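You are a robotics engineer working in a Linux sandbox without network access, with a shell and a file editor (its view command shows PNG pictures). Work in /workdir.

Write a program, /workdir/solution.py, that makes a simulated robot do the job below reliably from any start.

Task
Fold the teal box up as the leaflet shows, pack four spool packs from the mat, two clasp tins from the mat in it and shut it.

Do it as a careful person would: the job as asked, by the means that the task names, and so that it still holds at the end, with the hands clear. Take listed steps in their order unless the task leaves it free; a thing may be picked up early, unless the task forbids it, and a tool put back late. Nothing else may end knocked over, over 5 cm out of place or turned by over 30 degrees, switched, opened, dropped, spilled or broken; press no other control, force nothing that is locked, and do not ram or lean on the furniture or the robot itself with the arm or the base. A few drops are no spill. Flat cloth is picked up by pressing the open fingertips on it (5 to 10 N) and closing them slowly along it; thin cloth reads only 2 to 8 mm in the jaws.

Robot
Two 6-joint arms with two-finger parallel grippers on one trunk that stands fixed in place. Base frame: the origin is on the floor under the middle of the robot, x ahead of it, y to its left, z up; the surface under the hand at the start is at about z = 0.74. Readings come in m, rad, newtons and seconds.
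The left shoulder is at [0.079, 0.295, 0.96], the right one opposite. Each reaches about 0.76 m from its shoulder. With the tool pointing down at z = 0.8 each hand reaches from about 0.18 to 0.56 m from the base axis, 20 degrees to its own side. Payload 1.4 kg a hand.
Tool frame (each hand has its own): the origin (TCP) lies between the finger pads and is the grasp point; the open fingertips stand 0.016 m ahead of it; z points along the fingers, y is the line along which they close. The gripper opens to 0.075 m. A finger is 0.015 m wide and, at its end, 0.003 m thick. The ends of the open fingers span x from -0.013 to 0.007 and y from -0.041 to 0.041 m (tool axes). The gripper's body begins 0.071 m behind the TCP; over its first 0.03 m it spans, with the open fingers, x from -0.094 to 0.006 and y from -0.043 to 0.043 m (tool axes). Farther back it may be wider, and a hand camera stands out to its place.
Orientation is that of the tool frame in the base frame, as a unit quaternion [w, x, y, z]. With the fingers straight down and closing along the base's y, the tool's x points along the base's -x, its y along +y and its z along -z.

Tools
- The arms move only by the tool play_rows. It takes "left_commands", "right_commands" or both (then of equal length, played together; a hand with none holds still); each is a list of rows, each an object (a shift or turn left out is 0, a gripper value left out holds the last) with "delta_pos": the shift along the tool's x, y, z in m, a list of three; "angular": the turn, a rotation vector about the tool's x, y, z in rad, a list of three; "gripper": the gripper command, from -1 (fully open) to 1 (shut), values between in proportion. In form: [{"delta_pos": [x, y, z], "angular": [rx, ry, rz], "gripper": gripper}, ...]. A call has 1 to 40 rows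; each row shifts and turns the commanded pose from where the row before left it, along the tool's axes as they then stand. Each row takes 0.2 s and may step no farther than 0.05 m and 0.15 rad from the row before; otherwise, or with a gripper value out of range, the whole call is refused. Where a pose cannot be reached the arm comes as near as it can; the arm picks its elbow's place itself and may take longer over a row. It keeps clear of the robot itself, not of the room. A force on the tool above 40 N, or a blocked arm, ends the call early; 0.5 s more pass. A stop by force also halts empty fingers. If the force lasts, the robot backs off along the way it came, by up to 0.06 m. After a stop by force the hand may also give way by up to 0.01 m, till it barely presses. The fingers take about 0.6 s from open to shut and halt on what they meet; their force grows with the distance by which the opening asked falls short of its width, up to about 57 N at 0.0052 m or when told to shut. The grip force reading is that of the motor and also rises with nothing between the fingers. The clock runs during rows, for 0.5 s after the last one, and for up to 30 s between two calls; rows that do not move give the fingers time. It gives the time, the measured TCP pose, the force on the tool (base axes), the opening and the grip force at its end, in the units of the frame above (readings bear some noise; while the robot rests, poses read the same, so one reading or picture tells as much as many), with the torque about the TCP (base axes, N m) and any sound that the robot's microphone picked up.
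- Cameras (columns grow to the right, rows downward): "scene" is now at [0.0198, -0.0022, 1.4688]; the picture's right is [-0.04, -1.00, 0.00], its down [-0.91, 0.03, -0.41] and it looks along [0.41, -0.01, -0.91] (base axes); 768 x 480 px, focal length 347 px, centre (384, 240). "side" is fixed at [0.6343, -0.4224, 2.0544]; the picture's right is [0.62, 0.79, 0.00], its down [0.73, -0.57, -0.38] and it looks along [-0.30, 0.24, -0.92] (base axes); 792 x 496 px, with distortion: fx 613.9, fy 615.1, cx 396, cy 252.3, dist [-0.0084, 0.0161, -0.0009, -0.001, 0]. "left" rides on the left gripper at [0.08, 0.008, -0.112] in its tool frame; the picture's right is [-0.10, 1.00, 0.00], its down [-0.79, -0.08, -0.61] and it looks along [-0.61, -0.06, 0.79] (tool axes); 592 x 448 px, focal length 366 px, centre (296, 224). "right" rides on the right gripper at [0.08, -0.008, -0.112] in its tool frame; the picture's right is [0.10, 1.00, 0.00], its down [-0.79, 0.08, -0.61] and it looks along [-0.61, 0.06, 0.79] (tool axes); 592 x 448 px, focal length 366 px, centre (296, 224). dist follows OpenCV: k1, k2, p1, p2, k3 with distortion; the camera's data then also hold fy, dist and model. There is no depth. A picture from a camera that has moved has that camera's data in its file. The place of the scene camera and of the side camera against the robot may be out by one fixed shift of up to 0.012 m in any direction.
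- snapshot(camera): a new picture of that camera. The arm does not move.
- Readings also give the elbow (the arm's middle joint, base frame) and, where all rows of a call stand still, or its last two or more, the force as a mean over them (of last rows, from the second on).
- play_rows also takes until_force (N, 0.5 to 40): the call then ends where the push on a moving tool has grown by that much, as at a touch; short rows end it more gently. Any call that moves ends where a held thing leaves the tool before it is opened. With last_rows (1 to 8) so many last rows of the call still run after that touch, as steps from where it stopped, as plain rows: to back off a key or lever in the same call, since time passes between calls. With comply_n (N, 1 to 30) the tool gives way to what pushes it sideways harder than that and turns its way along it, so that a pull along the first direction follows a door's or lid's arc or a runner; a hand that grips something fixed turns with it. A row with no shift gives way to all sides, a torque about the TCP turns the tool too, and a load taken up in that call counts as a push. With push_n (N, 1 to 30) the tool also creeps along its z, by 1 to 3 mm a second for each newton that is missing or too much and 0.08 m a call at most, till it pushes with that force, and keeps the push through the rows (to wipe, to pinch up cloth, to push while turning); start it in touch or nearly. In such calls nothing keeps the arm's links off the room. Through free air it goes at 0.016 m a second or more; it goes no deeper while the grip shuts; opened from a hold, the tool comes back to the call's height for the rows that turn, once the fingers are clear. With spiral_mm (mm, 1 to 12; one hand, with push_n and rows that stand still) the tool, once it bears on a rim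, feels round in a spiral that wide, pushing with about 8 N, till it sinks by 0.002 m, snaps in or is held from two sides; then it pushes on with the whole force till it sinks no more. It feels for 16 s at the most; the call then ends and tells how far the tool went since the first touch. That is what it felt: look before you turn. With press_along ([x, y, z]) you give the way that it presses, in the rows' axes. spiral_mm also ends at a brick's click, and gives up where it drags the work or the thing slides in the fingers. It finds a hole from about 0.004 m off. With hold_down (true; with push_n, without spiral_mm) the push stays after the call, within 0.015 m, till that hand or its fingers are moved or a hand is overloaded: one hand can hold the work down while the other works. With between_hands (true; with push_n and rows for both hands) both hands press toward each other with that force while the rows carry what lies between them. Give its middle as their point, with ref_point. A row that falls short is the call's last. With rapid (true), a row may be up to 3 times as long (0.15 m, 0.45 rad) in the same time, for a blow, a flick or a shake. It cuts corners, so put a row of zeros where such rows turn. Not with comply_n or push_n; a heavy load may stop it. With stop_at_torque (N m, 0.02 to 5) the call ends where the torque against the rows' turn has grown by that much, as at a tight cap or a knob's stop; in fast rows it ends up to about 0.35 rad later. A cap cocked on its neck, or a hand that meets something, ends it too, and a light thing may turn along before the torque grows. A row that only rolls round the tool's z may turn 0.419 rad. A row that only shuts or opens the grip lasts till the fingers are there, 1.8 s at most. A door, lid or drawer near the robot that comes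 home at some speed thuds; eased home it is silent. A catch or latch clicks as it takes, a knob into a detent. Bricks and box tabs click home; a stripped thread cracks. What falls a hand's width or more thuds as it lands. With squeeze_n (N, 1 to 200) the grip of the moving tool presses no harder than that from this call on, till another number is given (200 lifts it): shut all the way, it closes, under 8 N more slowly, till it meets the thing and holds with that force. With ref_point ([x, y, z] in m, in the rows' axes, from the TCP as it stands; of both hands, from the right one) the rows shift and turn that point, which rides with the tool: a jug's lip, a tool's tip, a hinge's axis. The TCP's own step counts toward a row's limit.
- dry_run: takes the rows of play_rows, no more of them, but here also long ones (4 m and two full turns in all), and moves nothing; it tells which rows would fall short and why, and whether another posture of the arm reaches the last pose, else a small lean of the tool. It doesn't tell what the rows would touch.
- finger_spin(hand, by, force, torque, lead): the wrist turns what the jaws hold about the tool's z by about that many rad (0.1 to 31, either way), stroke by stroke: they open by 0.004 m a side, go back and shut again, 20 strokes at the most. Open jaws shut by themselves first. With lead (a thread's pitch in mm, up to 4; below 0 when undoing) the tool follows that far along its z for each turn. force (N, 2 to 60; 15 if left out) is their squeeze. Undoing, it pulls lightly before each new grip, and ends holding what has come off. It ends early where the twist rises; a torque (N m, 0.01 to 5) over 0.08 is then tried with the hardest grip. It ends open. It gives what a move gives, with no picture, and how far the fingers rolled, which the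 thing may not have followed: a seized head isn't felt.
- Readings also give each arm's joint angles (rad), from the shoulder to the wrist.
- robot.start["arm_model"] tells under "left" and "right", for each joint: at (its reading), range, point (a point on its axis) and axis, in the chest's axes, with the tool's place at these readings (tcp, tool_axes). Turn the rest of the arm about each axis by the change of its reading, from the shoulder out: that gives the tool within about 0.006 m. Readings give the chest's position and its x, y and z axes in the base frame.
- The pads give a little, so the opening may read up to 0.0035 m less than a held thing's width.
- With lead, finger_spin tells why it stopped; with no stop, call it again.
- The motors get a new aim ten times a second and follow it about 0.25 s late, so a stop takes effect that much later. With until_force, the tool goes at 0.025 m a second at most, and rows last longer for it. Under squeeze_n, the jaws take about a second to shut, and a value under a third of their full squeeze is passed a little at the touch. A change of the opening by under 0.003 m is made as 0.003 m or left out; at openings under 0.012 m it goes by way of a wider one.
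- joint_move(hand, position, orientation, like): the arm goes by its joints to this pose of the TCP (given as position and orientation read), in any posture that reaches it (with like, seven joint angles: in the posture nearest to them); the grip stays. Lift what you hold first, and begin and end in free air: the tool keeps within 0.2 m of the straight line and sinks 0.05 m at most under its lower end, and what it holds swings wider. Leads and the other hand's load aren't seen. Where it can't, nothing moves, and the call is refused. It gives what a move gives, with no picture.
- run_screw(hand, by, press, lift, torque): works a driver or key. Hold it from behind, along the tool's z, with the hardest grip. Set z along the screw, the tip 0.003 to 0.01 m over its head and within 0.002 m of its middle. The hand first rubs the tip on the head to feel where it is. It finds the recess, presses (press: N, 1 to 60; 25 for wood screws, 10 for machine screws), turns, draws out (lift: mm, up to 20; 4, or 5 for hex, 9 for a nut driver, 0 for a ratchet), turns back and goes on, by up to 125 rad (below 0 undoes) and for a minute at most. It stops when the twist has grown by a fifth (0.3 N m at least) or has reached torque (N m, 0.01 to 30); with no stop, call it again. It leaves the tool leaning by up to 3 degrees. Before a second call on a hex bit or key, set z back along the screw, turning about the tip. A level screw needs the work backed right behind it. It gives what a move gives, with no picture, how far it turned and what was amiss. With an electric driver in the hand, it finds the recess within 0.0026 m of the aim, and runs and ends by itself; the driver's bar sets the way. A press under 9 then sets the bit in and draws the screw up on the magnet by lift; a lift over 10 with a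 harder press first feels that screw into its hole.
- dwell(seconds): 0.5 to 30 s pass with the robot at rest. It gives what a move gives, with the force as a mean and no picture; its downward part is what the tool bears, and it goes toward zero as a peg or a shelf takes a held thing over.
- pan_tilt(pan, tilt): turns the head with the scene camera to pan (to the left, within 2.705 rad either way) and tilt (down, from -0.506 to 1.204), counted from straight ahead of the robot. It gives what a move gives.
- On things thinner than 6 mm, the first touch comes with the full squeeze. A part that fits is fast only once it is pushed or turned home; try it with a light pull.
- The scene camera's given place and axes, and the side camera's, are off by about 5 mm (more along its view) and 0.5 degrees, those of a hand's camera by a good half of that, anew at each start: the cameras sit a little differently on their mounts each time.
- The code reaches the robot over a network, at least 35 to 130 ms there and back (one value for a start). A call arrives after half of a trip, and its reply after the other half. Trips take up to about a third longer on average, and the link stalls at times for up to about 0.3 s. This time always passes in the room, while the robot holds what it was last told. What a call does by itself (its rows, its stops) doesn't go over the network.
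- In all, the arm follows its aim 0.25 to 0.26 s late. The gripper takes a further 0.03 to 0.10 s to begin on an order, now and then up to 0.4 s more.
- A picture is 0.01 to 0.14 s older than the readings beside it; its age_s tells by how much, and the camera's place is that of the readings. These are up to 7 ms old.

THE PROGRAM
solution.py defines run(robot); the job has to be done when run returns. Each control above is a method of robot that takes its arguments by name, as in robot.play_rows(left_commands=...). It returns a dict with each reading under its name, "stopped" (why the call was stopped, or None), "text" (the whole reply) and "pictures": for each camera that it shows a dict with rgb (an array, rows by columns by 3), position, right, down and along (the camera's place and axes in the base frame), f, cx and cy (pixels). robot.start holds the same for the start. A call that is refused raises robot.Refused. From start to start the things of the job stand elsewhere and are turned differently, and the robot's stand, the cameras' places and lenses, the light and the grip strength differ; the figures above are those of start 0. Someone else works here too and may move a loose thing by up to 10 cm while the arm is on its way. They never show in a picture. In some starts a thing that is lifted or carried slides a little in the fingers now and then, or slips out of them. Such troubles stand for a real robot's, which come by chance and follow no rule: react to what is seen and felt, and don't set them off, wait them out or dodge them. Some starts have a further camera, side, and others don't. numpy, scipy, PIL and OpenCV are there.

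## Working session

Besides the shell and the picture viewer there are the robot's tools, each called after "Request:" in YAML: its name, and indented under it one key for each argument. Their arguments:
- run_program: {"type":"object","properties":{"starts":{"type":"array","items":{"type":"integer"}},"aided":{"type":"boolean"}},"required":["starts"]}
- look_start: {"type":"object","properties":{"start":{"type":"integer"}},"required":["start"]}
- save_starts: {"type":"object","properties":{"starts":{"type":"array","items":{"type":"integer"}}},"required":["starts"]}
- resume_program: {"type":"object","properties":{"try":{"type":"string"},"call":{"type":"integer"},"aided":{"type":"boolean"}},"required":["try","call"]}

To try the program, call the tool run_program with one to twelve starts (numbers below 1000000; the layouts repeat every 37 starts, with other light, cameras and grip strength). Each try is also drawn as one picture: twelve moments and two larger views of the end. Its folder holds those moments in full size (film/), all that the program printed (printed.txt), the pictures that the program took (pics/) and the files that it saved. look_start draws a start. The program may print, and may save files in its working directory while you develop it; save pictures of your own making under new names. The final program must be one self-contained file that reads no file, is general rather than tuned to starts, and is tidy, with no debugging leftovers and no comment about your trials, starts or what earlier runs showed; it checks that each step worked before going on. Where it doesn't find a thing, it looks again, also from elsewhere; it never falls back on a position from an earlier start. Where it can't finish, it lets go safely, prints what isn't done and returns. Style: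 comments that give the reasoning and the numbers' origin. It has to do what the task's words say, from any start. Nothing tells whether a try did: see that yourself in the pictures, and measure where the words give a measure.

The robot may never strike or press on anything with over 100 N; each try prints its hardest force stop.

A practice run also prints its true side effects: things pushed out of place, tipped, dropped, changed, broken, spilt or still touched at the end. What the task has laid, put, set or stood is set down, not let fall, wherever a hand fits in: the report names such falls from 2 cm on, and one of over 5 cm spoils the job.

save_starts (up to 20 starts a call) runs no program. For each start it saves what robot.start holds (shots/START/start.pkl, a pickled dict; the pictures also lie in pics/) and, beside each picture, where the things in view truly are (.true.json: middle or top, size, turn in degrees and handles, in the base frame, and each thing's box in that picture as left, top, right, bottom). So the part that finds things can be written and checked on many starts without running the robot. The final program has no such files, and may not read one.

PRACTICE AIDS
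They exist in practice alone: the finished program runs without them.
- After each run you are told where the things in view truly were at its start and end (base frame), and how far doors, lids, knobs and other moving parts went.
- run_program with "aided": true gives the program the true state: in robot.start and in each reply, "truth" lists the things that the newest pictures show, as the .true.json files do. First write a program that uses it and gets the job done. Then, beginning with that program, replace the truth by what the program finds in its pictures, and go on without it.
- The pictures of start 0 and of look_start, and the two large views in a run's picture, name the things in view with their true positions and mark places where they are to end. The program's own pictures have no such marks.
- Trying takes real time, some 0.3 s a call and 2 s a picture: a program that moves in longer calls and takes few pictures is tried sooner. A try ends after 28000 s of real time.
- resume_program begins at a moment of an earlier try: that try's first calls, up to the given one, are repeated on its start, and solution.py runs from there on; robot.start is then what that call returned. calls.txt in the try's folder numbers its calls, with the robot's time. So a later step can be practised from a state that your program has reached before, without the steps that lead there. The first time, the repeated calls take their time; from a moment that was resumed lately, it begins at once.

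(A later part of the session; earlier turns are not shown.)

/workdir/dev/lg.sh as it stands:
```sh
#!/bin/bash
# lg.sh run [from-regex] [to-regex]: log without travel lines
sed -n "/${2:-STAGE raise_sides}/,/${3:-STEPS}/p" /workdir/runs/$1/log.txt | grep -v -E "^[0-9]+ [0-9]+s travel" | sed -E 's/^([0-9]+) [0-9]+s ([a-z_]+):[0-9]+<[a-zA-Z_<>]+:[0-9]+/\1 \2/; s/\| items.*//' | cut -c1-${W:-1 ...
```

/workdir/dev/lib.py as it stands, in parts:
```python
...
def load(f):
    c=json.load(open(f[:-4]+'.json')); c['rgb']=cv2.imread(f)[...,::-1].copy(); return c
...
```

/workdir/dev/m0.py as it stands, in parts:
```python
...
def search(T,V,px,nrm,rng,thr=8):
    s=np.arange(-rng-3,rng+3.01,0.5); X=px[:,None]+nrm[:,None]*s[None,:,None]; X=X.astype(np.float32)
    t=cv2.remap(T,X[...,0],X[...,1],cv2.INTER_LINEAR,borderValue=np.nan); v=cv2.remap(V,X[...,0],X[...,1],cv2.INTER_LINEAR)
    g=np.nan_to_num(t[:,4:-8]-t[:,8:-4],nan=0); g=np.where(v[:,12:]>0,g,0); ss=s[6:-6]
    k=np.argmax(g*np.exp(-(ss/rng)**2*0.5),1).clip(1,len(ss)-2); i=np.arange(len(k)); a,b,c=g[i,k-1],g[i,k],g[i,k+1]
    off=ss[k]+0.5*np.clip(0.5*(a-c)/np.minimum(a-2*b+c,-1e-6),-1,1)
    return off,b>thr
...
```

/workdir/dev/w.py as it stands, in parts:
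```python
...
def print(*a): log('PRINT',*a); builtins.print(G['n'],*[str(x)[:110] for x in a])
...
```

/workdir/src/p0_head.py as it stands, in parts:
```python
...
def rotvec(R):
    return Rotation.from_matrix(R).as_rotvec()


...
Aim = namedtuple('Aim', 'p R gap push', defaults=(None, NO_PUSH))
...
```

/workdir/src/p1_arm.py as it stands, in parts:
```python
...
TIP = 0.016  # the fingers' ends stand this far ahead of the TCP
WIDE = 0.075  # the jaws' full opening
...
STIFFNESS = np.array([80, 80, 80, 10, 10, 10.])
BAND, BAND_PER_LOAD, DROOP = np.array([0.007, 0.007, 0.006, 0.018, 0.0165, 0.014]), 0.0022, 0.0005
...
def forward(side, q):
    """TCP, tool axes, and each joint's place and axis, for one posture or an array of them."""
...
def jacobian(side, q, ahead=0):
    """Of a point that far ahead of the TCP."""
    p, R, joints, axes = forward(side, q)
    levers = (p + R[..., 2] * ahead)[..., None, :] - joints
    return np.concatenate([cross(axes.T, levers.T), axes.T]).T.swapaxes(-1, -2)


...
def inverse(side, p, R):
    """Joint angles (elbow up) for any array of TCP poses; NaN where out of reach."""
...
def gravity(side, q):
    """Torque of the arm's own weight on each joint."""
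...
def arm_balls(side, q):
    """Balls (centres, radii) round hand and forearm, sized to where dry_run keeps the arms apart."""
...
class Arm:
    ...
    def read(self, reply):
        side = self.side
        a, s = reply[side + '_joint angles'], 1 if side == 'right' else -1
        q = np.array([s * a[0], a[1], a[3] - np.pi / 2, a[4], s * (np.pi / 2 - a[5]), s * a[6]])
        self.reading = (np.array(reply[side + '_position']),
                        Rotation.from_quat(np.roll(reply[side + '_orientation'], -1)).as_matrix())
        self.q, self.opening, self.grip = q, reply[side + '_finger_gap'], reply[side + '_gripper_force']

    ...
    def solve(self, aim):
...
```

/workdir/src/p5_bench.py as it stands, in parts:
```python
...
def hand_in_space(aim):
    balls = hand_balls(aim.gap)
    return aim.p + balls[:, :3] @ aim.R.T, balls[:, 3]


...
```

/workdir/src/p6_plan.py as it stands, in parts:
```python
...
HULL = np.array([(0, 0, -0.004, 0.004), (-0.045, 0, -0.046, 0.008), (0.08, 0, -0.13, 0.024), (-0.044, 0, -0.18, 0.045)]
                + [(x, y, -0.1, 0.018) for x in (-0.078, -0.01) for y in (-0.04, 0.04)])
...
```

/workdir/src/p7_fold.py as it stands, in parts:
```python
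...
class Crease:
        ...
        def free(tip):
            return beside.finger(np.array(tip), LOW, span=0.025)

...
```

```bash
cd /workdir && cat > dev/c15.py <<'EOF'
exec(open('/workdir/dev/lib.py').read())
import re
D=pickle.load(open('/workdir/runs/103_start0/exp.pkl','rb')); hit=[]; free=[]
for s,q,t in D:
    m=re.search(r'row (\d+): the arm would meet the robot.s body; short by ([0-9.]+) m',t)
    if not m: free.append((s,q[-1])); continue
    k=int(m[1])-4; sh=float(m[2])
    if k<2: continue
    p,R=forward(s,q[k])[:2]; hit.append((s,inverse(s,p+X*sh,R)))
pickle.dump((hit,free),open('/tmp/w/body.pkl','wb'))
def body(P):
    x,y,z=P.T; return np.minimum(np.maximum(x-0.16,abs(z-0.822)-0.023),np.maximum(x-0.09,z-0.85))
def hull(s,q):
    p,R=forward(s,q)[:2]; return p+R[:,2]*TIP+HULL[:,:3]@R.T,HULL[:,3]
out=[]
for s,q in hit:
    c,r=hull(s,q); d=body(c)-r; p,R,J,_=forward(s,q); sg=1 if s=='left' else -1
    out.append((d.min(),d.argmin(),(p*(1,sg,1)*1e3).round(),(J[3]*(1,sg,1)*1e3).round(),(c[2]*(1,sg,1)*1e3).round(),(c[3]*(1,sg,1)*1e3).round(),q[:4].round(2)))
out.sort(key=lambda o:o[0]); print(len(hit),len(free),np.percentile([o[0] for o in out],[0,10,25,50,75,90,100]))
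for o in out[::5]: print('%.3f'%o[0],*o[1:])
EOF
mkdir -p /tmp/w; python3 dev/c15.py
```

```text
193 53 [-0.044  0.001  0.009  0.019  0.033  0.044  0.08 ]
-0.044 3 [264. 448. 782.] [128. 541. 918.] [231. 478. 914.] [124. 519. 846.] [-1.3   0.7   0.87  0.3 ]
-0.016 4 [211. 447. 834.] [174. 619. 994.] [265. 494. 953.] [159. 573. 935.] [1.23 0.59 0.47 1.19]
-0.003 2 [203. 121. 767.] [ 264.  136. 1001.] [176. 215. 866.] [265. 135. 925.] [-0.67  0.37  0.82  0.36]
0.001 3 [309. 196. 804.] [132. 209. 944.] [228. 284. 875.] [166. 167. 891.] [ 0.9   0.47  1.43 -1.14]
0.002 2 [258. 208. 777.] [344.  65. 953.] [186. 111. 845.] [310.  95. 893.] [-0.69  0.79  0.33  1.11]
0.003 2 [169. 170. 793.] [281.  -6. 922.] [116.  73. 877.] [246.  44. 876.] [0.94 0.9  0.27 1.33]
0.004 2 [192. 214. 765.] [ 233.  220. 1006.] [111. 204. 878.] [233. 219. 929.] [0.43 0.15 1.11 0.3 ]
0.006 6 [229.  27. 799.] [ 185.  134. 1015.] [132.   7. 896.] [205. 107. 947.] [ 0.93  0.16  1.04 -0.09]
0.007 2 [316. 125. 814.] [ 176.  146. 1004.] [191.  64. 816.] [201. 115. 939.] [-0.92  0.17  1.1  -0.24]
0.008 6 [230. 154. 796.] [ 217.  111. 1034.] [162. 213. 902.] [221. 107. 958.] [-0.88  0.2   0.86  0.43]
0.009 5 [283. -28. 794.] [192. 118. 970.] [318. 103. 828.] [225.  71. 920.] [ 0.94  0.41  0.99 -0.67]
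0.010 7 [211. 164. 792.] [ 222.  195. 1035.] [132. 121. 899.] [229. 191. 959.] [-0.57  0.02  1.06  0.38]
0.012 2 [219. 293. 769.] [ 229.  254. 1010.] [153. 344. 881.] [235. 253. 934.] [-0.26  0.08  1.17  0.25]
0.013 6 [204. 236. 813.] [273. 389. 971.] [143. 290. 926.] [244. 375. 903.] [-0.39  0.42  0.97  0.62]
0.014 7 [207. 155. 774.] [ 246.  136. 1014.] [151. 213. 887.] [247. 135. 937.] [0.72 0.29 0.87 0.41]
0.015 6 [160. 423. 790.] [280. 376. 989.] [132. 343. 900.] [261. 371. 916.] [-0.33  0.34  0.95  0.54]
0.017 0 [146. -88. 878.] [ 183.  -94. 1119.] [ 83. -32. 989.] [ 185. -100. 1042.] [ 1.27  0.6  -0.11  1.02]
0.017 5 [252. 287. 834.] [294. 115. 988.] [325. 259. 949.] [257. 146. 929.] [0.67 0.51 0.67 1.09]
0.018 1 [212. 105. 840.] [ 178.   91. 1082.] [292. 134. 950.] [ 177.   92. 1005.] [-1.06  0.04  0.8   0.74]
0.019 0 [163.  42. 879.] [ 111.  -45. 1099.] [ 229.   29. 1001.] [ 108.  -22. 1027.] [1.42 0.39 0.28 1.21]
0.021 6 [211. 356. 787.] [ 283.  320. 1018.] [204. 431. 905.] [266. 319. 943.] [0.09 0.2  0.97 0.64]
0.023 1 [220. 450. 809.] [ 192.  474. 1051.] [274. 384. 919.] [193. 475. 974.] [0.92 0.06 0.94 0.55]
0.025 0 [187. 247. 781.] [301. 230. 996.] [157. 289. 910.] [279. 236. 924.] [-0.28  0.36  0.87  0.65]
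0.026 0 [180. 418. 887.] [ 146.  471. 1120.] [129. 350. 997.] [ 148.  474. 1044.] [-1.11 -0.23  0.87  0.89]
0.028 7 [225. 460. 828.] [ 206.  356. 1041.] [170. 486. 953.] [225. 364. 968.] [-0.37 -0.16  1.19  0.27]
0.029 1 [215. 369. 844.] [ 216.  419. 1083.] [262. 302. 957.] [ 210.  414. 1007.] [-0.65 -0.13  0.95  0.85]
0.030 5 [207. 135. 844.] [ 301.  243. 1023.] [249. 119. 976.] [275. 248. 951.] [-0.23  0.25  0.86  0.81]
0.031 7 [207. 379. 817.] [ 324.  307. 1015.] [261. 251. 833.] [280. 307. 953.] [0.03 0.32 0.8  1.05]
0.033 0 [155. 183. 892.] [ 292.  186. 1090.] [ 154.  268. 1003.] [ 267.  197. 1019.] [-0.46  0.09  0.71  1.15]
0.034 0 [190. 223. 893.] [  82.  231. 1101.] [ 174.  309. 1002.] [  90.  209. 1029.] [ 1.27 -0.85  1.22  0.88]
0.036 7 [205. 373. 817.] [ 327.  478. 1001.] [215. 350. 954.] [294. 456. 935.] [0.59 0.53 0.55 1.04]
0.037 5 [226. 382. 816.] [ 222.  426. 1057.] [231. 302. 931.] [222. 426. 980.] [ 0.66 -0.01  0.98  0.6 ]
0.038 1 [222. 249. 837.] [ 212.  205. 1077.] [254. 322. 952.] [ 210.  206. 1001.] [-0.56 -0.19  1.03  0.76]
0.040 0 [206. 288. 865.] [ 274.  171. 1064.] [ 181.  299. 1002.] [251. 186. 993.] [-0.54  0.13  0.79  1.02]
0.042 0 [206. 294. 861.] [ 217.  252. 1101.] [193. 374. 974.] [ 216.  252. 1025.] [ 0.3  -0.32  1.01  0.89]
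0.046 5 [211.  31. 841.] [ 234.  -53. 1069.] [198.  87. 968.] [228. -40. 994.] [1.11 0.59 0.1  1.06]
0.050 0 [214. 359. 832.] [ 230.  401. 1072.] [181. 287. 946.] [230. 401. 996.] [ 0.54 -0.1   0.97  0.69]
0.052 7 [221. 302. 848.] [ 153.  306. 1084.] [166. 204. 930.] [ 179.  308. 1012.] [ 0.06 -0.67  1.25  0.65]
0.059 0 [185. 210. 920.] [ 103.  194. 1145.] [ 225.  245. 1048.] [ 106.  188. 1069.] [ 1.18 -0.63  0.98  1.13]
```

```bash
cd /workdir && cat > dev/c16.py <<'EOF'
exec(open('/workdir/dev/lib.py').read())
hit,free=pickle.load(open('/tmp/w/body.pkl','rb'))
def balls(s,q):
    p,R,J,A=forward(s,q); c,r=hand_in_space(Aim(p+R[:,2]*TIP,R,WIDE)); c2,r2=arm_balls(s,q)
    keep=np.r_[0:42,49:63]
    c=np.vstack([c,c2[keep]]); return c*(1,1 if s=='left' else -1,1),np.r_[r,r2[keep]]
hit=[h for h in hit if np.isfinite(h[1]).all()]
H=np.array([balls(*h)[0] for h in hit]); r=balls(*hit[0])[1]; F=np.array([balls(*h)[0] for h in free])
def boxd(P,lo,hi):
    d=np.maximum(np.array(lo)-P,P-np.array(hi)); return np.linalg.norm(np.maximum(d,0),axis=-1)+np.minimum(d.max(-1),0)
def parts(P,v):
    P=P.copy(); P[...,1]=abs(P[...,1])
    return np.array([boxd(P,(-1,-1,v[0]),(v[1],v[2],v[3])),boxd(P,(-1,0.3-v[4],v[0]),(v[5],0.3+v[4],v[6])),boxd(P,(-1,-1,0),(v[7],v[8],2)),np.linalg.norm(P-(0.06,0.3,v[9]),axis=-1)-v[10]])
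def res(v):
    d=(parts(H,v).min(0)-r).min(1); f=(parts(F,v).min(0)-r).min(1); return np.r_[d,np.minimum(f,0)]
best=None; rng=np.random.default_rng(0)
for k in range(14):
    v0=np.array([0.8,0.16,0.45,0.85,0.1,0.17,0.87,0.07,0.05,0.95,0.06])+rng.normal(0,0.02,11)*(k>0)
    o=least_squares(res,v0,loss='soft_l1',f_scale=0.004,diff_step=1e-3,max_nfev=25)
    if best is None or o.cost<best.cost: best=o
v=best.x; print(v.round(3)); e=res(v)[:len(H)]; print(np.percentile(e,[0,2,10,25,50,75,90,98,100]))
d=parts(H,v)-r; which=d.min(2).argmin(0); print(np.bincount(which))
for i in np.argsort(-abs(e))[:12]:
    j=d[which[i],i].argmin(); print('%.3f'%e[i],which[i],j,(H[i,j]*1e3).round(),(H[i,0]*1e3).round(),hit[i][1].round(2))
EOF
time python3 dev/c16.py
```

```text
[ 0.8    0.164  0.431  0.855  0.071  0.164  0.86   0.016 -0.03   0.954  0.067]
[-0.023 -0.014 -0.007 -0.002  0.     0.002  0.005  0.01   0.02 ]
[119  40   2  32]
-0.023 3 48 [112. 313. 994.] [197. 261. 878.] [ 0.76 -0.52  1.    0.99 -0.07 -0.34]
-0.021 0 35 [161. 409. 815.] [301. 322. 768.] [ 0.79  0.48  1.12  0.15 -0.67 -1.25]
0.020 3 48 [ 116.  315. 1048.] [106. 382. 911.] [-0.66 -0.21  0.77  1.27 -0.04  0.2 ]
-0.019 0 31 [163. -97. 840.] [293. -56. 769.] [-1.3   0.92 -0.07  0.67  0.54  1.52]
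-0.014 3 93 [ 104.  310. 1049.] [238. 362. 831.] [ 0.21 -0.99  1.45  0.41 -0.17  1.74]
-0.014 0 50 [176. -34. 884.] [344. -47. 803.] [ 1.24  0.68  0.59 -0.19 -0.66 -1.2 ]
-0.014 3 47 [102. 249. 978.] [226. 205. 902.] [ 1.27 -0.85  1.22  0.88 -0.43 -0.92]
-0.013 1 48 [120. 244. 871.] [182. 285. 738.] [-0.55  0.52  0.91  0.59  0.58 -0.45]
-0.013 0 35 [170.  23. 822.] [327. -42. 817.] [ 1.15  0.58  0.99 -0.83 -0.36 -1.64]
0.013 0 11 [187.   2. 854.] [228. -32. 778.] [-0.95  0.45  0.53  0.32 -0.63  1.9 ]
0.012 0 29 [182.  -3. 871.] [261. -93. 781.] [ 0.92  0.56  0.45  0.34  0.68 -1.68]
0.012 0 26 [181.  43. 869.] [299.  77. 899.] [ 1.27 -0.01  1.07 -0.08 -0.71 -0.84]
real	0m16.470s
user	0m14.467s
sys	0m2.191s
```

```bash
cd /workdir && for s in 9 4; do grep -B3 -A2 -E "passed its limit|was blocked" runs/102_start$s/log.txt | grep -v -E "travel|^--|PRINT|back_off" | sed -E 's/fW=[0-9]+ nW=[0-9]+ ffe=[0-9]+ nfe=[0-9]+ fbe=[0-9]+ nbe=[0-9]+//; s/the readings are.*//' | cut -c1-170; echo; done; W=200 dev/lg.sh 102_start4 "STEP wall top" "STEP carry" | sed -E 's/fW=[0-9]+ nW=[0-9]+ ffe=[0-9]+ nfe=[0-9]+ fbe=[0-9]+ nbe=[0-9]+//' | grep -v back_off | cut -c1-150
```

```text
88 225s land:1432<lift:1469 R(-122 1 9) e(-0 1 -0) g67.1/0 F(1 -1 5) [407 -354 16] 
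89 228s land:1434<lift:1469 lag60/22 R(-126 1 2) e(-4 1 4) g66.7/0 F(-1 2 27) [408 -355 16] 
90    ! stopped in row 2 (right hand): the force on the tool passed its limit at 40 N (
90 229s lift:1471<stroke:1524 R(-121 0 3) e(0 0 0) g62.0/0 F(-1 0 5) [406 -355 17] 
309 862s prise:1454<stroke:1622 lag65/18 R(-16 162 15) e(4 3 4) g66.4/7 F(4 6 15) [403 -206 0]  wt=13 iw=12
310 864s stroke:1623<perform:2082 L(52 199 16) e(-0 2 0) g22.0/0 F(-9 4 4) [403 -206 0]  wt=13 iw=12
311 867s stroke:1624<perform:2082 L(56 179 23) e(4 4 -2) g22.2/2 F(1 4 -8) [403 -206 0]  wt=13 iw=12
312    ! stopped in row 2 (left hand): the arm was blocked (hand on something outside); the commanded pose is now the measured one None
312 868s stroke:1626<perform:2082 L(56 176 26) e(0 0 0) g22.2/1 F(1 -1 -0) R(-17 164 15) e(0 0 0) g69.7/0 F(0 -0 1) [402 -208 -1]  wt=15 iw=13
357 987s brace:1645<stroke:1670 R(-85 -34 7) e(-1 1 6) g72.6/0 F(-4 0 20) [398 -259 15]  wt=25
358 988s brace:1647<stroke:1670 R(-76 -34 6) e(-3 1 6) g50.2/9 F(-6 0 20) [396 -260 15]  wt=25
361    ! stopped in row 10 (left hand): the force on the tool passed its limit at 40 N (
361 998s stroke:1673<perform:2082 L(-20 198 11) e(0 0 0) g21.6/0 F(-1 1 2) [397 -262 15]  wt=20 iw=-2
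442 1208s stroke:1673<perform:2082 L(-20 170 32) e(0 3 -1) g22.0/0 F(-4 6 4) [431 -268 -1]  FW=16 wt=34 iw=2
443 1210s stroke:1678<perform:2082 L(-14 137 85) e(6 -15 21) g22.0/1 F(0 3 -6) [431 -268 -1]  FW=29 wt=47 iw=5
444    ! stopped in row 7 (right hand): the force on the tool passed its limit at 40 N (
444 1212s stroke:1678<perform:2082 L(-18 165 50) e(0 0 0) g2.2/53 F(-0 0 0) [433 -274 -1]  FW=12 wt=36
846 2127s land:1432<lift:1469 R(-112 -236 10) e(0 -0 0) g58.7/0 F(2 -0 3) [461 -88 -16]  FW=90 wt=81 iw=98 fl=63
847 2130s land:1434<lift:1469 R(-117 -236 1) e(-4 -0 3) g58.7/0 F(3 -2 26) [461 -88 -16]  FW=90 wt=81 iw=98 fl=63
848    ! stopped in row 2 (right hand): the force on the tool passed its limit at 40 N (
848 2131s lift:1471<stroke:1524 R(-115 -236 2) e(0 0 0) g55.9/1 F(-1 -3 5) [460 -87 -16]  FW=90 wt=81 iw=98 fl=63

STEP near wall m=0.66 s=0.56 r+1,0 nW=91 nfe=-8 nbe=-8
173 462s take_upright:1509<stroke:1528 R(-95 0 28) e(2 0 -0) g2.0/58 F(-1 -1 5) [363 -250 -9] fW=85 nW=90 ffe=-13 fbe=-13
174    ! stopped in row 18 (right hand): the force on the tool passed its limit at 55 N (
174 466s overbend:1483<stroke:1529 R(-28 4 23) e(0 0 0) g4.2/58 F(-11 -2 14) [398 -248 -9] fW=68 nW=144 ffe=-13 nfe=-13 fbe=-13 nbe=-13
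285 811s prise:1454<stroke:1622 lag64/20 R(-18 169 10) e(2 -1 1) g56.1/7 F(3 5 16) [403 -327 8]  wt=11 iw=10
286 814s stroke:1623<perform:2082 L(51 199 16) e(-1 1 0) g22.0/0 F(-5 7 5) [403 -327 8]  wt=11 iw=10
287 816s stroke:1624<perform:2082 lag65/14 L(54 182 20) e(2 7 -5) g22.2/2 F(-1 6 -7) [402 -327 8]  wt=11 iw=11
288    ! stopped in row 2 (left hand): the arm was blocked (hand on something outside); the commanded pose is now the measured one None
288 817s stroke:1626<perform:2082 L(53 172 34) e(0 0 0) g22.2/1 F(1 0 -1) R(-17 171 13) e(0 0 0) g62.9/0 F(-1 -1 6) [401 -328 7]  wt=24 iw=13
308 866s prise:1454<stroke:1622 lag64/20 R(-19 168 10) e(1 -1 1) g57.0/5 F(2 6 15) [401 -327 7]  wt=20 iw=10
309 868s stroke:1623<perform:2082 L(49 200 20) e(-3 2 4) g21.6/0 F(-8 11 6) [401 -327 7]  wt=20 iw=10
310 870s stroke:1624<perform:2082 L(57 172 38) e(5 -3 13) g22.0/1 F(0 3 -6) [395 -337 3]  wt=21 iw=11
311    ! stopped in row 2 (left hand): the arm was blocked (hand on something outside); the commanded pose is now the measured one None
311 872s stroke:1626<perform:2082 L(56 170 40) e(0 0 0) g21.8/1 F(1 0 0) R(-17 163 13) e(0 0 0) g63.4/0 F(-1 -1 5) [394 -337 3]  wt=23 iw=11

STEP wall top m=2.45 s=1.15 r-1,20/l-1,0 wt=28
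282 land R(-20 165 10) e(0 1 1) g75.0/0 F(0 -1 4) [403 -328 8] 
283 land R(-17 168 1) e(3 4 3) g75.0/0 F(1 -0 20) [403 -328 8] 
284 prise lag67/22 R(-19 171 -0) e(1 3 2) g61.2/8 F(-3 1 19) [403 -326 8] 
285 prise lag64/20 R(-18 169 10) e(2 -1 1) g56.1/7 F(3 5 16) [403 -327 8]  wt=11 iw=10
286 stroke L(51 199 16) e(-1 1 0) g22.0/0 F(-5 7 5) [403 -327 8]  wt=11 iw=10
287 stroke lag65/14 L(54 182 20) e(2 7 -5) g22.2/2 F(-1 6 -7) [402 -327 8]  wt=11 iw=11
288    ! stopped in row 2 (left hand): the arm was blocked (hand on something outside); the commanded pose is now the measured one None
288 stroke L(53 172 34) e(0 0 0) g22.2/1 F(1 0 -1) R(-17 171 13) e(0 0 0) g62.9/0 F(-1 -1 6) [401 -328 7]  wt=24 iw=13
PRINT wall top: stopped in row 2 (left hand): the arm was blocked (hand on something outside); the commanded pose is now the measured one
299 LOOK [400 -315 7]  FW=-2 wt=10 | err [0 -1 -0] FW=-2 wt=2 
STEP wall top m=2.48 s=1.15 r-1,20/l-1,0 FW=-2 wt=28
305 land R(-21 167 10) e(-1 3 1) g75.0/0 F(1 0 5) [402 -328 7]  wt=8
306 land R(-18 166 -0) e(2 4 2) g74.8/0 F(-0 2 22) [402 -328 7]  wt=8
307 prise lag67/21 R(-19 170 -0) e(1 4 2) g60.5/8 F(-3 2 20) [401 -327 7]  wt=9
308 prise lag64/20 R(-19 168 10) e(1 -1 1) g57.0/5 F(2 6 15) [401 -327 7]  wt=20 iw=10
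309 stroke L(49 200 20) e(-3 2 4) g21.6/0 F(-8 11 6) [401 -327 7]  wt=20 iw=10
310 stroke L(57 172 38) e(5 -3 13) g22.0/1 F(0 3 -6) [395 -337 3]  wt=21 iw=11
311    ! stopped in row 2 (left hand): the arm was blocked (hand on something outside); the commanded pose is now the measured one None
311 stroke L(56 170 40) e(0 0 0) g21.8/1 F(1 0 0) R(-17 163 13) e(0 0 0) g63.4/0 F(-1 -1 5) [394 -337 3]  wt=23 iw=11
PRINT wall top: stopped in row 2 (left hand): the arm was blocked (hand on something outside); the commanded pose is now the measured one
322 LOOK [393 -324 3]  wt=11 iw=-2 | err [-0 -0 0] wt=3 iw=-2 
STEP wall top m=2.56 s=0.85 r-1,20/l-1,0 wt=28
327 REFUSED joint_move it found no way there; nothing moved
328 land R(-19 167 10) e(1 2 1) g75.0/0 F(1 -1 4) [395 -337 3]  wt=8
329 land R(-19 167 -0) e(1 4 2) g75.0/0 F(0 4 22) [395 -337 3]  wt=8
330 prise lag68/22 R(-20 171 -1) e(-0 4 2) g61.2/8 F(-1 1 19) [394 -335 3]  wt=8
331 prise lag65/20 R(-20 169 9) e(0 -1 0) g56.3/8 F(3 6 15) [394 -335 3]  wt=20 iw=9
332 stroke L(51 198 16) e(-1 0 1) g22.2/0 F(-7 7 5) [394 -335 3]  wt=20 iw=9
333 stroke L(54 175 26) e(2 -0 1) g22.4/2 F(-2 4 -8) [394 -335 3]  wt=20 iw=9
334 stroke lag70/14 L(54 169 35) e(2 -3 4) g22.4/2 F(-1 4 -8) lag63/19 R(-19 172 11) e(1 3 2) g62.5/0 F(4 3 15) [394 -335 3]  wt=27 iw=13
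335 stroke L(53 151 53) e(1 -7 5) g22.4/2 F(-5 8 -4) [394 -336 3]  wt=60 iw=12
336 stroke L(52 241 100) e(0 -0 0) g22.2/0 F(8 -7 -4) [394 -336 3]  wt=26
337 stroke R(-21 179 72) e(-1 0 -1) g72.8/0 F(1 -1 -6) [394 -336 3]  wt=26
342 LOOK [392 -322 3]  wt=30 iw=-5 | err [-0 -0 -0] wt=4 iw=-4 
STEP carry m=3.36 s=1.15 r+1,0 [401 -315 -16] 
```

```bash
cd /workdir && grep -E " (land|lift|prise):[0-9]+<" runs/102_start*/log.txt | sed -E 's/runs.102_start//; s/.log.txt//; s/ [0-9]+s / /; s/:[0-9]+<[a-z]+:[0-9]+//; s/(ffe|nfe|fbe|nbe|FW|wt|iw)=-?[0-9]+ ?//g' | grep -E "land" | awk 'NR%2==0' | cut -c1-110 | head -50
```

```text
13:80 land lag68/23 R(-125 3 2) e(-7 3 5) g66.7/0 F(-5 -1 24) [491 -252 -21] 
13:130 land lag63/3 R(121 -3 -1) e(-5 -3 1) g66.5/0 F(-9 -10 20) [425 -178 -48] nW=86 
13:141 land R(123 -3 -1) e(-4 -3 1) g66.7/0 F(-10 -11 16) [425 -176 -48] fW=8 nW=86 
13:242 land R(-19 164 3) e(1 -1 5) g74.2/0 F(0 -1 20) [421 -303 -1] fW=86 nW=87 
13:269 land lag60/15 R(-21 165 4) e(-1 1 6) g74.2/0 F(1 -2 23) [413 -309 0] fW=86 nW=87 
13:1242 land R(-20 165 3) e(-0 1 6) g74.4/0 F(1 0 24) [418 -330 6] fW=84 nW=87 
4:79 land lag74/14 R(120 2 -4) e(1 2 -1) g67.1/0 F(-1 0 20) [399 -215 10] 
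4:90 land R(-123 1 -2) e(0 1 0) g66.9/0 F(2 -2 21) [402 -213 10] fW=6
4:101 land lag63/11 R(123 4 -2) e(2 4 0) g66.9/0 F(5 2 18) [401 -214 10] fW=6 nW=8
4:123 land R(-123 1 -2) e(1 1 1) g66.4/0 F(2 0 18) [414 -211 10] fW=86 nW=8 
4:283 land R(-17 168 1) e(3 4 3) g75.0/0 F(1 -0 20) [403 -328 8] fW=87 nW=84 
4:306 land R(-18 166 -0) e(2 4 2) g74.8/0 F(-0 2 22) [402 -328 7] fW=87 nW=83 
4:329 land R(-19 167 -0) e(1 4 2) g75.0/0 F(0 4 22) [395 -337 3] fW=87 nW=83 
4:498 land R(0 -324 -2) e(0 0 1) g58.3/0 F(-1 1 20) [411 -196 -2] fW=90 nW=91 
4:509 land R(1 -323 -1) e(1 2 2) g57.6/0 F(4 -1 17) [411 -196 -2] fW=90 nW=91 fl=8
4:520 land R(0 -325 -1) e(0 -3 1) g58.5/0 F(-0 0 18) [412 -189 -2] fW=90 nW=90 fl=19
4:542 land R(-116 -237 -1) e(-1 -1 1) g58.7/0 F(1 -0 22) [416 -180 -2] fW=90 nW=90 fl=63
4:553 land R(-112 -238 -0) e(2 -2 2) g58.3/0 F(1 -0 19) [416 -181 -2] fW=90 nW=90 fl=63 ng=10
4:564 land lag74/13 R(115 -234 -2) e(3 2 0) g59.0/0 F(-0 0 20) [420 -182 -3] fW=90 nW=90 fl=62 ng=24
4:586 land lag63/10 R(114 -237 -2) e(2 -1 0) g59.0/0 F(7 -4 18) [423 -182 -3] fW=89 nW=90 fl=62 fg=8 ng=24
9:89 land lag60/22 R(-126 1 2) e(-4 1 4) g66.7/0 F(-1 2 27) [408 -355 16] 
9:103 land R(-118 3 3) e(0 3 6) g74.4/0 F(3 1 26) [409 -356 16] 
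9:114 land lag61/23 R(-125 1 2) e(-3 1 5) g66.9/0 F(0 2 27) [407 -357 16] nW=4
9:135 land lag64/9 R(121 4 3) e(1 4 6) g67.1/0 F(-0 2 23) [323 -390 19] nW=22
9:146 land R(122 3 4) e(2 3 6) g66.7/0 F(-2 1 19) [324 -391 18] fW=8 nW=22
9:177 land R(-121 0 3) e(1 0 6) g67.3/0 F(-0 0 20) [340 -436 63] fW=86 nW=22 
9:307 land R(-18 161 4) e(2 2 6) g74.8/0 F(2 2 22) [403 -207 0] fW=88 nW=88 
9:339 land R(-19 164 5) e(1 1 7) g74.8/0 F(-2 0 25) [398 -261 15] fW=88 nW=88 
9:805 land R(-2 -322 1) e(-2 4 4) g57.6/0 F(0 3 22) [454 -106 -4] fW=89 nW=91 
9:816 land R(-0 -322 2) e(-0 4 5) g57.6/0 F(-1 3 18) [455 -104 -4] fW=89 nW=91 fl=7
9:847 land R(-117 -236 1) e(-4 -0 3) g58.7/0 F(3 -2 26) [461 -88 -16] fW=89 nW=91 fl=63
9:861 land R(-109 -239 3) e(-2 -3 5) g71.5/0 F(2 -1 25) [461 -87 -16] fW=89 nW=91 fl=63
9:872 land R(-118 -237 2) e(-6 -1 4) g59.0/0 F(0 -1 28) [458 -87 -16] fW=89 nW=91 fl=63 ng=5
9:883 land lag75/12 R(111 -234 3) e(-2 2 5) g58.7/0 F(-4 -2 22) [455 -87 -17] fW=89 nW=91 fl=63 ng=23
9:894 land lag63/10 R(112 -234 1) e(-2 2 4) g59.0/0 F(-8 -3 19) [456 -85 -17] fW=89 nW=91 fl=63 fg=12 ng=23
```

```bash
cd /workdir && cat > dev/c17.py <<'EOF'
exec(open('/workdir/dev/lib.py').read())
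D=pickle.load(open('/workdir/runs/101_start0/exp.pkl','rb'))
for P,t,u,H,e,L in D:
    if not L: continue
    N,qs,q,F,c,r=L[-1]; d=c[0]-r[0]; J=jacobian('right',q)
    w=forward('right',qs)[2][3:6]-forward('right',q)[2][3:6]
    tau=STIFFNESS*(qs-q+DROOP*gravity('right',q)); Fp=np.linalg.solve(J.T,tau)[:3]
    print(t,u,H,'N',N,e[28:52],'|d|%.0f'%(np.linalg.norm(d)*1e3),'base',(d*1e3).round(),'tool',(r[1].T@d*1e3).round(),'rot',(rotvec(r[1].T@c[1])*100).round(),'dq',((qs-q)*100).round(),'F',np.array(F).round(),(-Fp).round())
EOF
python3 dev/c17.py; grep -h "lag" runs/102_start*/log.txt | grep -o -E "[a-z_]+:[0-9]+<[a-z_]+:[0-9]+ lag[0-9]+/[0-9]+ [LR]" | sed -E 's/<.* lag/ /; s/\// /' | sort -k2,2nr | awk '!s[$1]++' | head -20
```

```text
0 0 0 N 30.0 ): the arm was blocked ( |d|117 base [-54.  43. -95.] tool [-19.  65.  96.] rot [-23. -11.  -0.] dq [ 0. 17.  7. -2. 13. -1.] F [-3.  0. 28.] [-9.  3. 29.]
20 0 0 N 24.0 ): the arm was blocked ( |d|137 base [-98.  54. -79.] tool [ -8. 131.  41.] rot [-40.  -6.   5.] dq [ 0. 13.  8. 17. 12.  5.] F [-3. -0. 23.] [-1. -1. 24.]
40 0 0 N 13.5 ): the arm was blocked ( |d|90 base [-62.  27. -59.] tool [ 0. 90.  6.] rot [-27.  -1.   0.] dq [ 0.  7.  4. 16.  4.  2.] F [-2. -1. 11.] [-2. -0. 14.]
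20 0 0.3 N 12.0 ): the arm was blocked ( |d|97 base [-73.  33. -54.] tool [ 0. 93. 26.] rot [-30.  -3.   5.] dq [-0.  8.  5. 16.  7.  3.] F [ 4. -1. 11.] [ 2. -0. 13.]
-15 0 0 N 34.5 ): the arm was blocked ( |d|104 base [   8.   25. -101.] tool [-24. -19.  99.] rot [  2. -16.  -5.] dq [ -0.  17.   7. -27.  15.  -5.] F [-4.  2. 35.] [-3.  2. 36.]
10 35 0 N 34.5 ): the arm was blocked ( |d|134 base [-102.   37.  -79.] tool [ 65. 112.  35.] rot [-31.  22.  17.] dq [  0.  17.   9.   6. -24.   1.] F [-1.  2. 35.] [ 1. -1. 36.]
45 0 0.3 N 12.0 ): the arm was blocked ( |d|93 base [-68.  33. -55.] tool [ 9. 92. -9.] rot [-31.   3.   2.] dq [ 0.  6.  3. 21.  2.  4.] F [ 1. -2. 12.] [-1. -1. 15.]
0 40 0 N 36.0 ): the force on the tool |d|84 base [-50.   4. -67.] tool [71. 35. 29.] rot [-12.  25.   2.] dq [  1.  14.   6. -18. -28.   0.] F [-1. -1. 39.] [-2. -2. 41.]
-35 0 0 N 28.5 ): the arm was blocked ( |d|123 base [  59.  -38. -101.] tool [ -20. -112.   47.] rot [33. -9. -9.] dq [  0.  13.   2. -49.   7.  -6.] F [-6.  3. 34.] [-5.  5. 35.]
45 0 0.3 N 13.5 ): the arm was blocked ( |d|99 base [-61.  57. -54.] tool [ 10.  97. -16.] rot [-35.   3.   2.] dq [-0.  6.  3. 26.  4.  5.] F [-2.  0. 14.] [-1. -0. 15.]
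stroke:1735 105 31 L
pin:1555 97 22 L
lift:1471 82 20 R
land:1434 75 12 R
lift:1476 74 24 R
prise:1454 73 22 R
prise:1451 72 22 R
stroke:1626 70 14 L
brace:1645 69 23 R
stroke:1678 67 15 L
stroke:1624 65 14 L
stroke:1682 65 14 L
brace:1647 64 21 R
drag:1808 64 22 R
stroke:1628 64 15 L
```

```bash
cd /workdir && for s in 4 9 13; do grep -E "STEP (near|far) (wall|wing)|overbend:1483|erect:1503|erect:150[0-9]<" runs/102_start$s/log.txt | sed -E 's/ [0-9]+s / /; s/:[0-9]+<[a-z]+:[0-9]+//; s/(FW|wt|iw|fl)=-?[0-9]+ ?//g' | awk '/STEP/{s=$0; next} {if(s) print s; s=""; print}' | cut -c1-140; done
```

```text
STEP far wall m=1.56 s=0.93 r-1,30 fW=89 ffe=-8 fbe=-8
113 erect R(102 3 39) e(5 3 6) g4.0/10 F(11 3 4) [399 -214 9] fW=83 nW=8
114 overbend R(69 3 21) e(3 3 2) g2.2/58 F(1 0 7) [406 -215 9] fW=149 nW=8 ffe=-31 fbe=-32
STEP near wall m=1.88 s=0.63 r+1,0 nW=89 nfe=-8 nbe=-8
135 erect R(-98 -2 30) e(-1 -2 1) g2.2/48 F(-7 -3 6) [413 -213 10] fW=85 nW=88 ffe=-13 fbe=-13
136 overbend R(-86 -1 27) e(-2 -1 -1) g2.2/48 F(-6 -3 6) [413 -213 10] fW=85 nW=114 ffe=-13 fbe=-13
STEP near wall m=1.07 s=0.86 r-1,30 nW=89 nfe=-8 nbe=-8
155 overbend R(-38 5 21) e(36 5 6) g2.9/7 F(-16 3 15) [412 -248 -7 T2] fW=83 nW=140 ffe=-13 nfe=-7 fbe=-13 nbe=-8
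STEP near wall m=1.06 s=0.86 r-1,30 nW=90 nfe=-8 nbe=-8
165 overbend R(-33 3 20) e(40 3 7) g2.2/58 F(-16 3 17) [410 -249 -7 T3] fW=84 nW=138 ffe=-13 nfe=-6 fbe=-13 nbe=-6
STEP near wall m=0.66 s=0.56 r+1,0 nW=91 nfe=-8 nbe=-8
174 overbend R(-28 4 23) e(0 0 0) g4.2/58 F(-11 -2 14) [398 -248 -9] fW=68 nW=144 ffe=-13 nfe=-13 fbe=-13 nbe=-13
STEP far wall m=2.08 s=1.15 r+1,0 fW=89 ffe=-8 fbe=-8
186 overbend R(73 -1 13) e(-0 -1 -1) g2.2/58 F(3 1 8) [424 -273 -7] fW=150 nW=82 ffe=-34 fbe=-35
532 erect R(-3 -295 9) e(-3 8 -11) g2.0/58 F(9 -6 -2) [407 -174 -1] fW=90 nW=90 ffe=90 nfe=90 fbe=89 nbe=89 
533 overbend R(-4 -291 8) e(-4 5 -13) g2.0/58 F(7 -3 -3) [407 -173 -1] fW=90 nW=90 ffe=90 nfe=90 fbe=89 nbe=89 
STEP far wing m=2.04 s=0.68 r-1,-12 fg=16
576 erect R(-1 -301 4) e(-1 2 -10) g2.6/11 F(8 -6 0) [418 -182 -3] fW=90 nW=90 ffe=90 nfe=90 fbe=89 nbe=88 fg=8 ng=24
577 overbend R(-5 -292 5) e(-5 5 -11) g2.9/12 F(6 -3 -0) [416 -174 -3] fW=90 nW=90 ffe=90 nfe=90 fbe=89 nbe=88 fg=8 ng=24
STEP far wing m=1.95 s=0.87 r-1,-12 fg=23
598 erect R(-1 -299 4) e(-1 4 -10) g2.9/8 F(7 -6 0) [423 -181 -3] fW=89 nW=90 ffe=90 nfe=90 fbe=89 nbe=88 fg=25 ng=24
599 overbend R(-3 -293 5) e(-3 4 -11) g3.1/10 F(8 -3 1) [422 -175 -3] fW=89 nW=90 ffe=90 nfe=90 fbe=89 nbe=88 fg=25 ng=24
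STEP far wing m=1.79 s=1.12 r-1,0 fg=89
609 erect R(97 -236 25) e(5 -0 1) g2.4/30 F(12 -1 3) [433 -182 -4] fW=89 nW=90 ffe=90 nfe=90 fbe=89 nbe=88 fg=89 ng=24
610 overbend R(71 -239 12) e(1 -3 -2) g2.4/30 F(3 0 7) [431 -183 -4] fW=89 nW=90 ffe=90 nfe=90 fbe=89 nbe=88 fg=150 ng=24
620 erect R(-1 -298 4) e(-1 5 -10) g2.0/58 F(8 -6 -1) [446 -184 -5] fW=89 nW=90 ffe=90 nfe=90 fbe=89 nbe=88 fg=88 ng=24
621 overbend R(-3 -291 8) e(-3 7 -7) g2.2/58 F(8 -3 -0) [444 -177 -5] fW=89 nW=90 ffe=90 nfe=90 fbe=89 nbe=88 lid=2 fg=88 ng=24
STEP near wing m=1.93 s=1.06 r+1,15 ng=89
640 erect R(-91 -234 28) e(1 2 3) g2.4/25 F(-4 6 2) [290 -277 31] fW=90 nW=90 ffe=90 nfe=90 fbe=89 nbe=88 fg=87 ng=86
641 overbend R(-68 -234 14) e(1 2 -0) g2.4/25 F(-7 4 6) [287 -280 31] fW=90 nW=90 ffe=90 nfe=90 fbe=89 nbe=88 fg=87 ng=150
STEP far wall m=3.79 s=1.15 r-1,0 fW=89 ffe=-8 fbe=-8
158 erect R(99 0 30) e(3 0 1) g2.2/51 F(9 -3 2) [327 -393 18] fW=88 nW=22
159 overbend R(69 -2 17) e(-1 -2 1) g2.2/52 F(-1 -1 8) [325 -396 18] fW=150 nW=22 ffe=-35 fbe=-36
STEP near wall m=2.28 s=1.15 r+1,0 nW=89 nfe=-8 nbe=-8
189 erect R(-87 1 16) e(10 1 -7) g2.4/21 F(-3 -7 -4) [342 -426 64 T3] fW=86 nW=81 ffe=-15 fbe=-15
190 overbend R(-68 3 15) e(7 3 2) g2.6/52 F(-4 6 14) [350 -413 62 T3] fW=86 nW=140 ffe=-15 nfe=-10 fbe=-15 nbe=-10
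STEP near wall m=3.02 s=1.15 r+1,0 nW=89 nfe=-8 nbe=-8
200 overbend R(-72 2 14) e(1 2 0) g2.2/53 F(-4 3 7) [341 -434 62] fW=78 nW=148 ffe=-15 nfe=-28 fbe=-15 nbe=-28
STEP far wall m=4.43 s=1.15 r-1,0 fW=89 ffe=-8 fbe=-8
210 overbend R(71 -2 19) e(-2 -2 5) g2.2/53 F(5 8 9) [337 -447 61 T1] fW=148 nW=86 ffe=-30 nfe=-12 fbe=-30 nbe=-12
828 erect R(2 -299 30) e(2 4 3) g2.4/25 F(9 -4 2) [457 -93 -4] fW=89 nW=91 ffe=90 nfe=90 fbe=88 nbe=88 
829 overbend R(1 -287 29) e(1 5 1) g2.2/25 F(-5 0 9) [457 -93 -4] fW=89 nW=91 ffe=90 nfe=90 fbe=88 nbe=88 
STEP far wing m=2.52 s=1.15 r+1,0 fg=89
906 erect R(94 -233 17) e(2 3 -4) g2.4/27 F(11 3 0) [457 -89 -16] fW=89 nW=91 ffe=90 nfe=90 fbe=88 nbe=88 fg=88 ng=23
907 overbend R(74 -233 10) e(1 3 -2) g2.4/27 F(3 0 6) [453 -88 -16] fW=89 nW=91 ffe=90 nfe=90 fbe=88 nbe=88 fg=150 ng=23
STEP near wing m=1.63 s=0.94 r+1,30 ng=89
941 erect R(-92 -243 31) e(0 -7 5) g2.2/41 F(-6 4 4) [289 -259 31] fW=90 nW=91 ffe=90 nfe=90 fbe=88 nbe=88 fg=87 ng=87
942 overbend R(-71 -239 15) e(-3 -3 0) g2.2/41 F(-8 2 5) [291 -255 29] fW=90 nW=91 ffe=90 nfe=90 fbe=88 nbe=88 fg=87 ng=151
STEP near wall m=1.09 s=0.44 r-1,15 nW=89 nfe=-8 nbe=-8
92 erect R(-94 3 37) e(3 3 5) g1.9/58 F(-7 -3 7) [491 -249 -22] nW=87
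93 overbend R(-80 1 34) e(3 1 2) g1.9/58 F(-7 -3 6) [491 -249 -22] nW=114
STEP near wall m=2.85 s=1.00 r-1,30 nW=89 nfe=-8 nbe=-8
112 overbend R(-68 5 18) e(5 5 3) g2.2/58 F(-3 0 6) [458 -215 -46] nW=148 nfe=-28 nbe=-28
STEP far wall m=1.68 s=1.10 r+1,0 fW=89 ffe=-8 fbe=-8
153 erect R(95 4 29) e(-1 4 -2) g2.4/28 F(6 7 1) [423 -173 -49] fW=86 nW=86 nfe=-12 nbe=-12
154 overbend R(67 4 18) e(-2 4 1) g2.2/58 F(-0 2 8) [419 -171 -49] fW=149 nW=86 ffe=-29 nfe=-12 fbe=-30 nbe=-12
```

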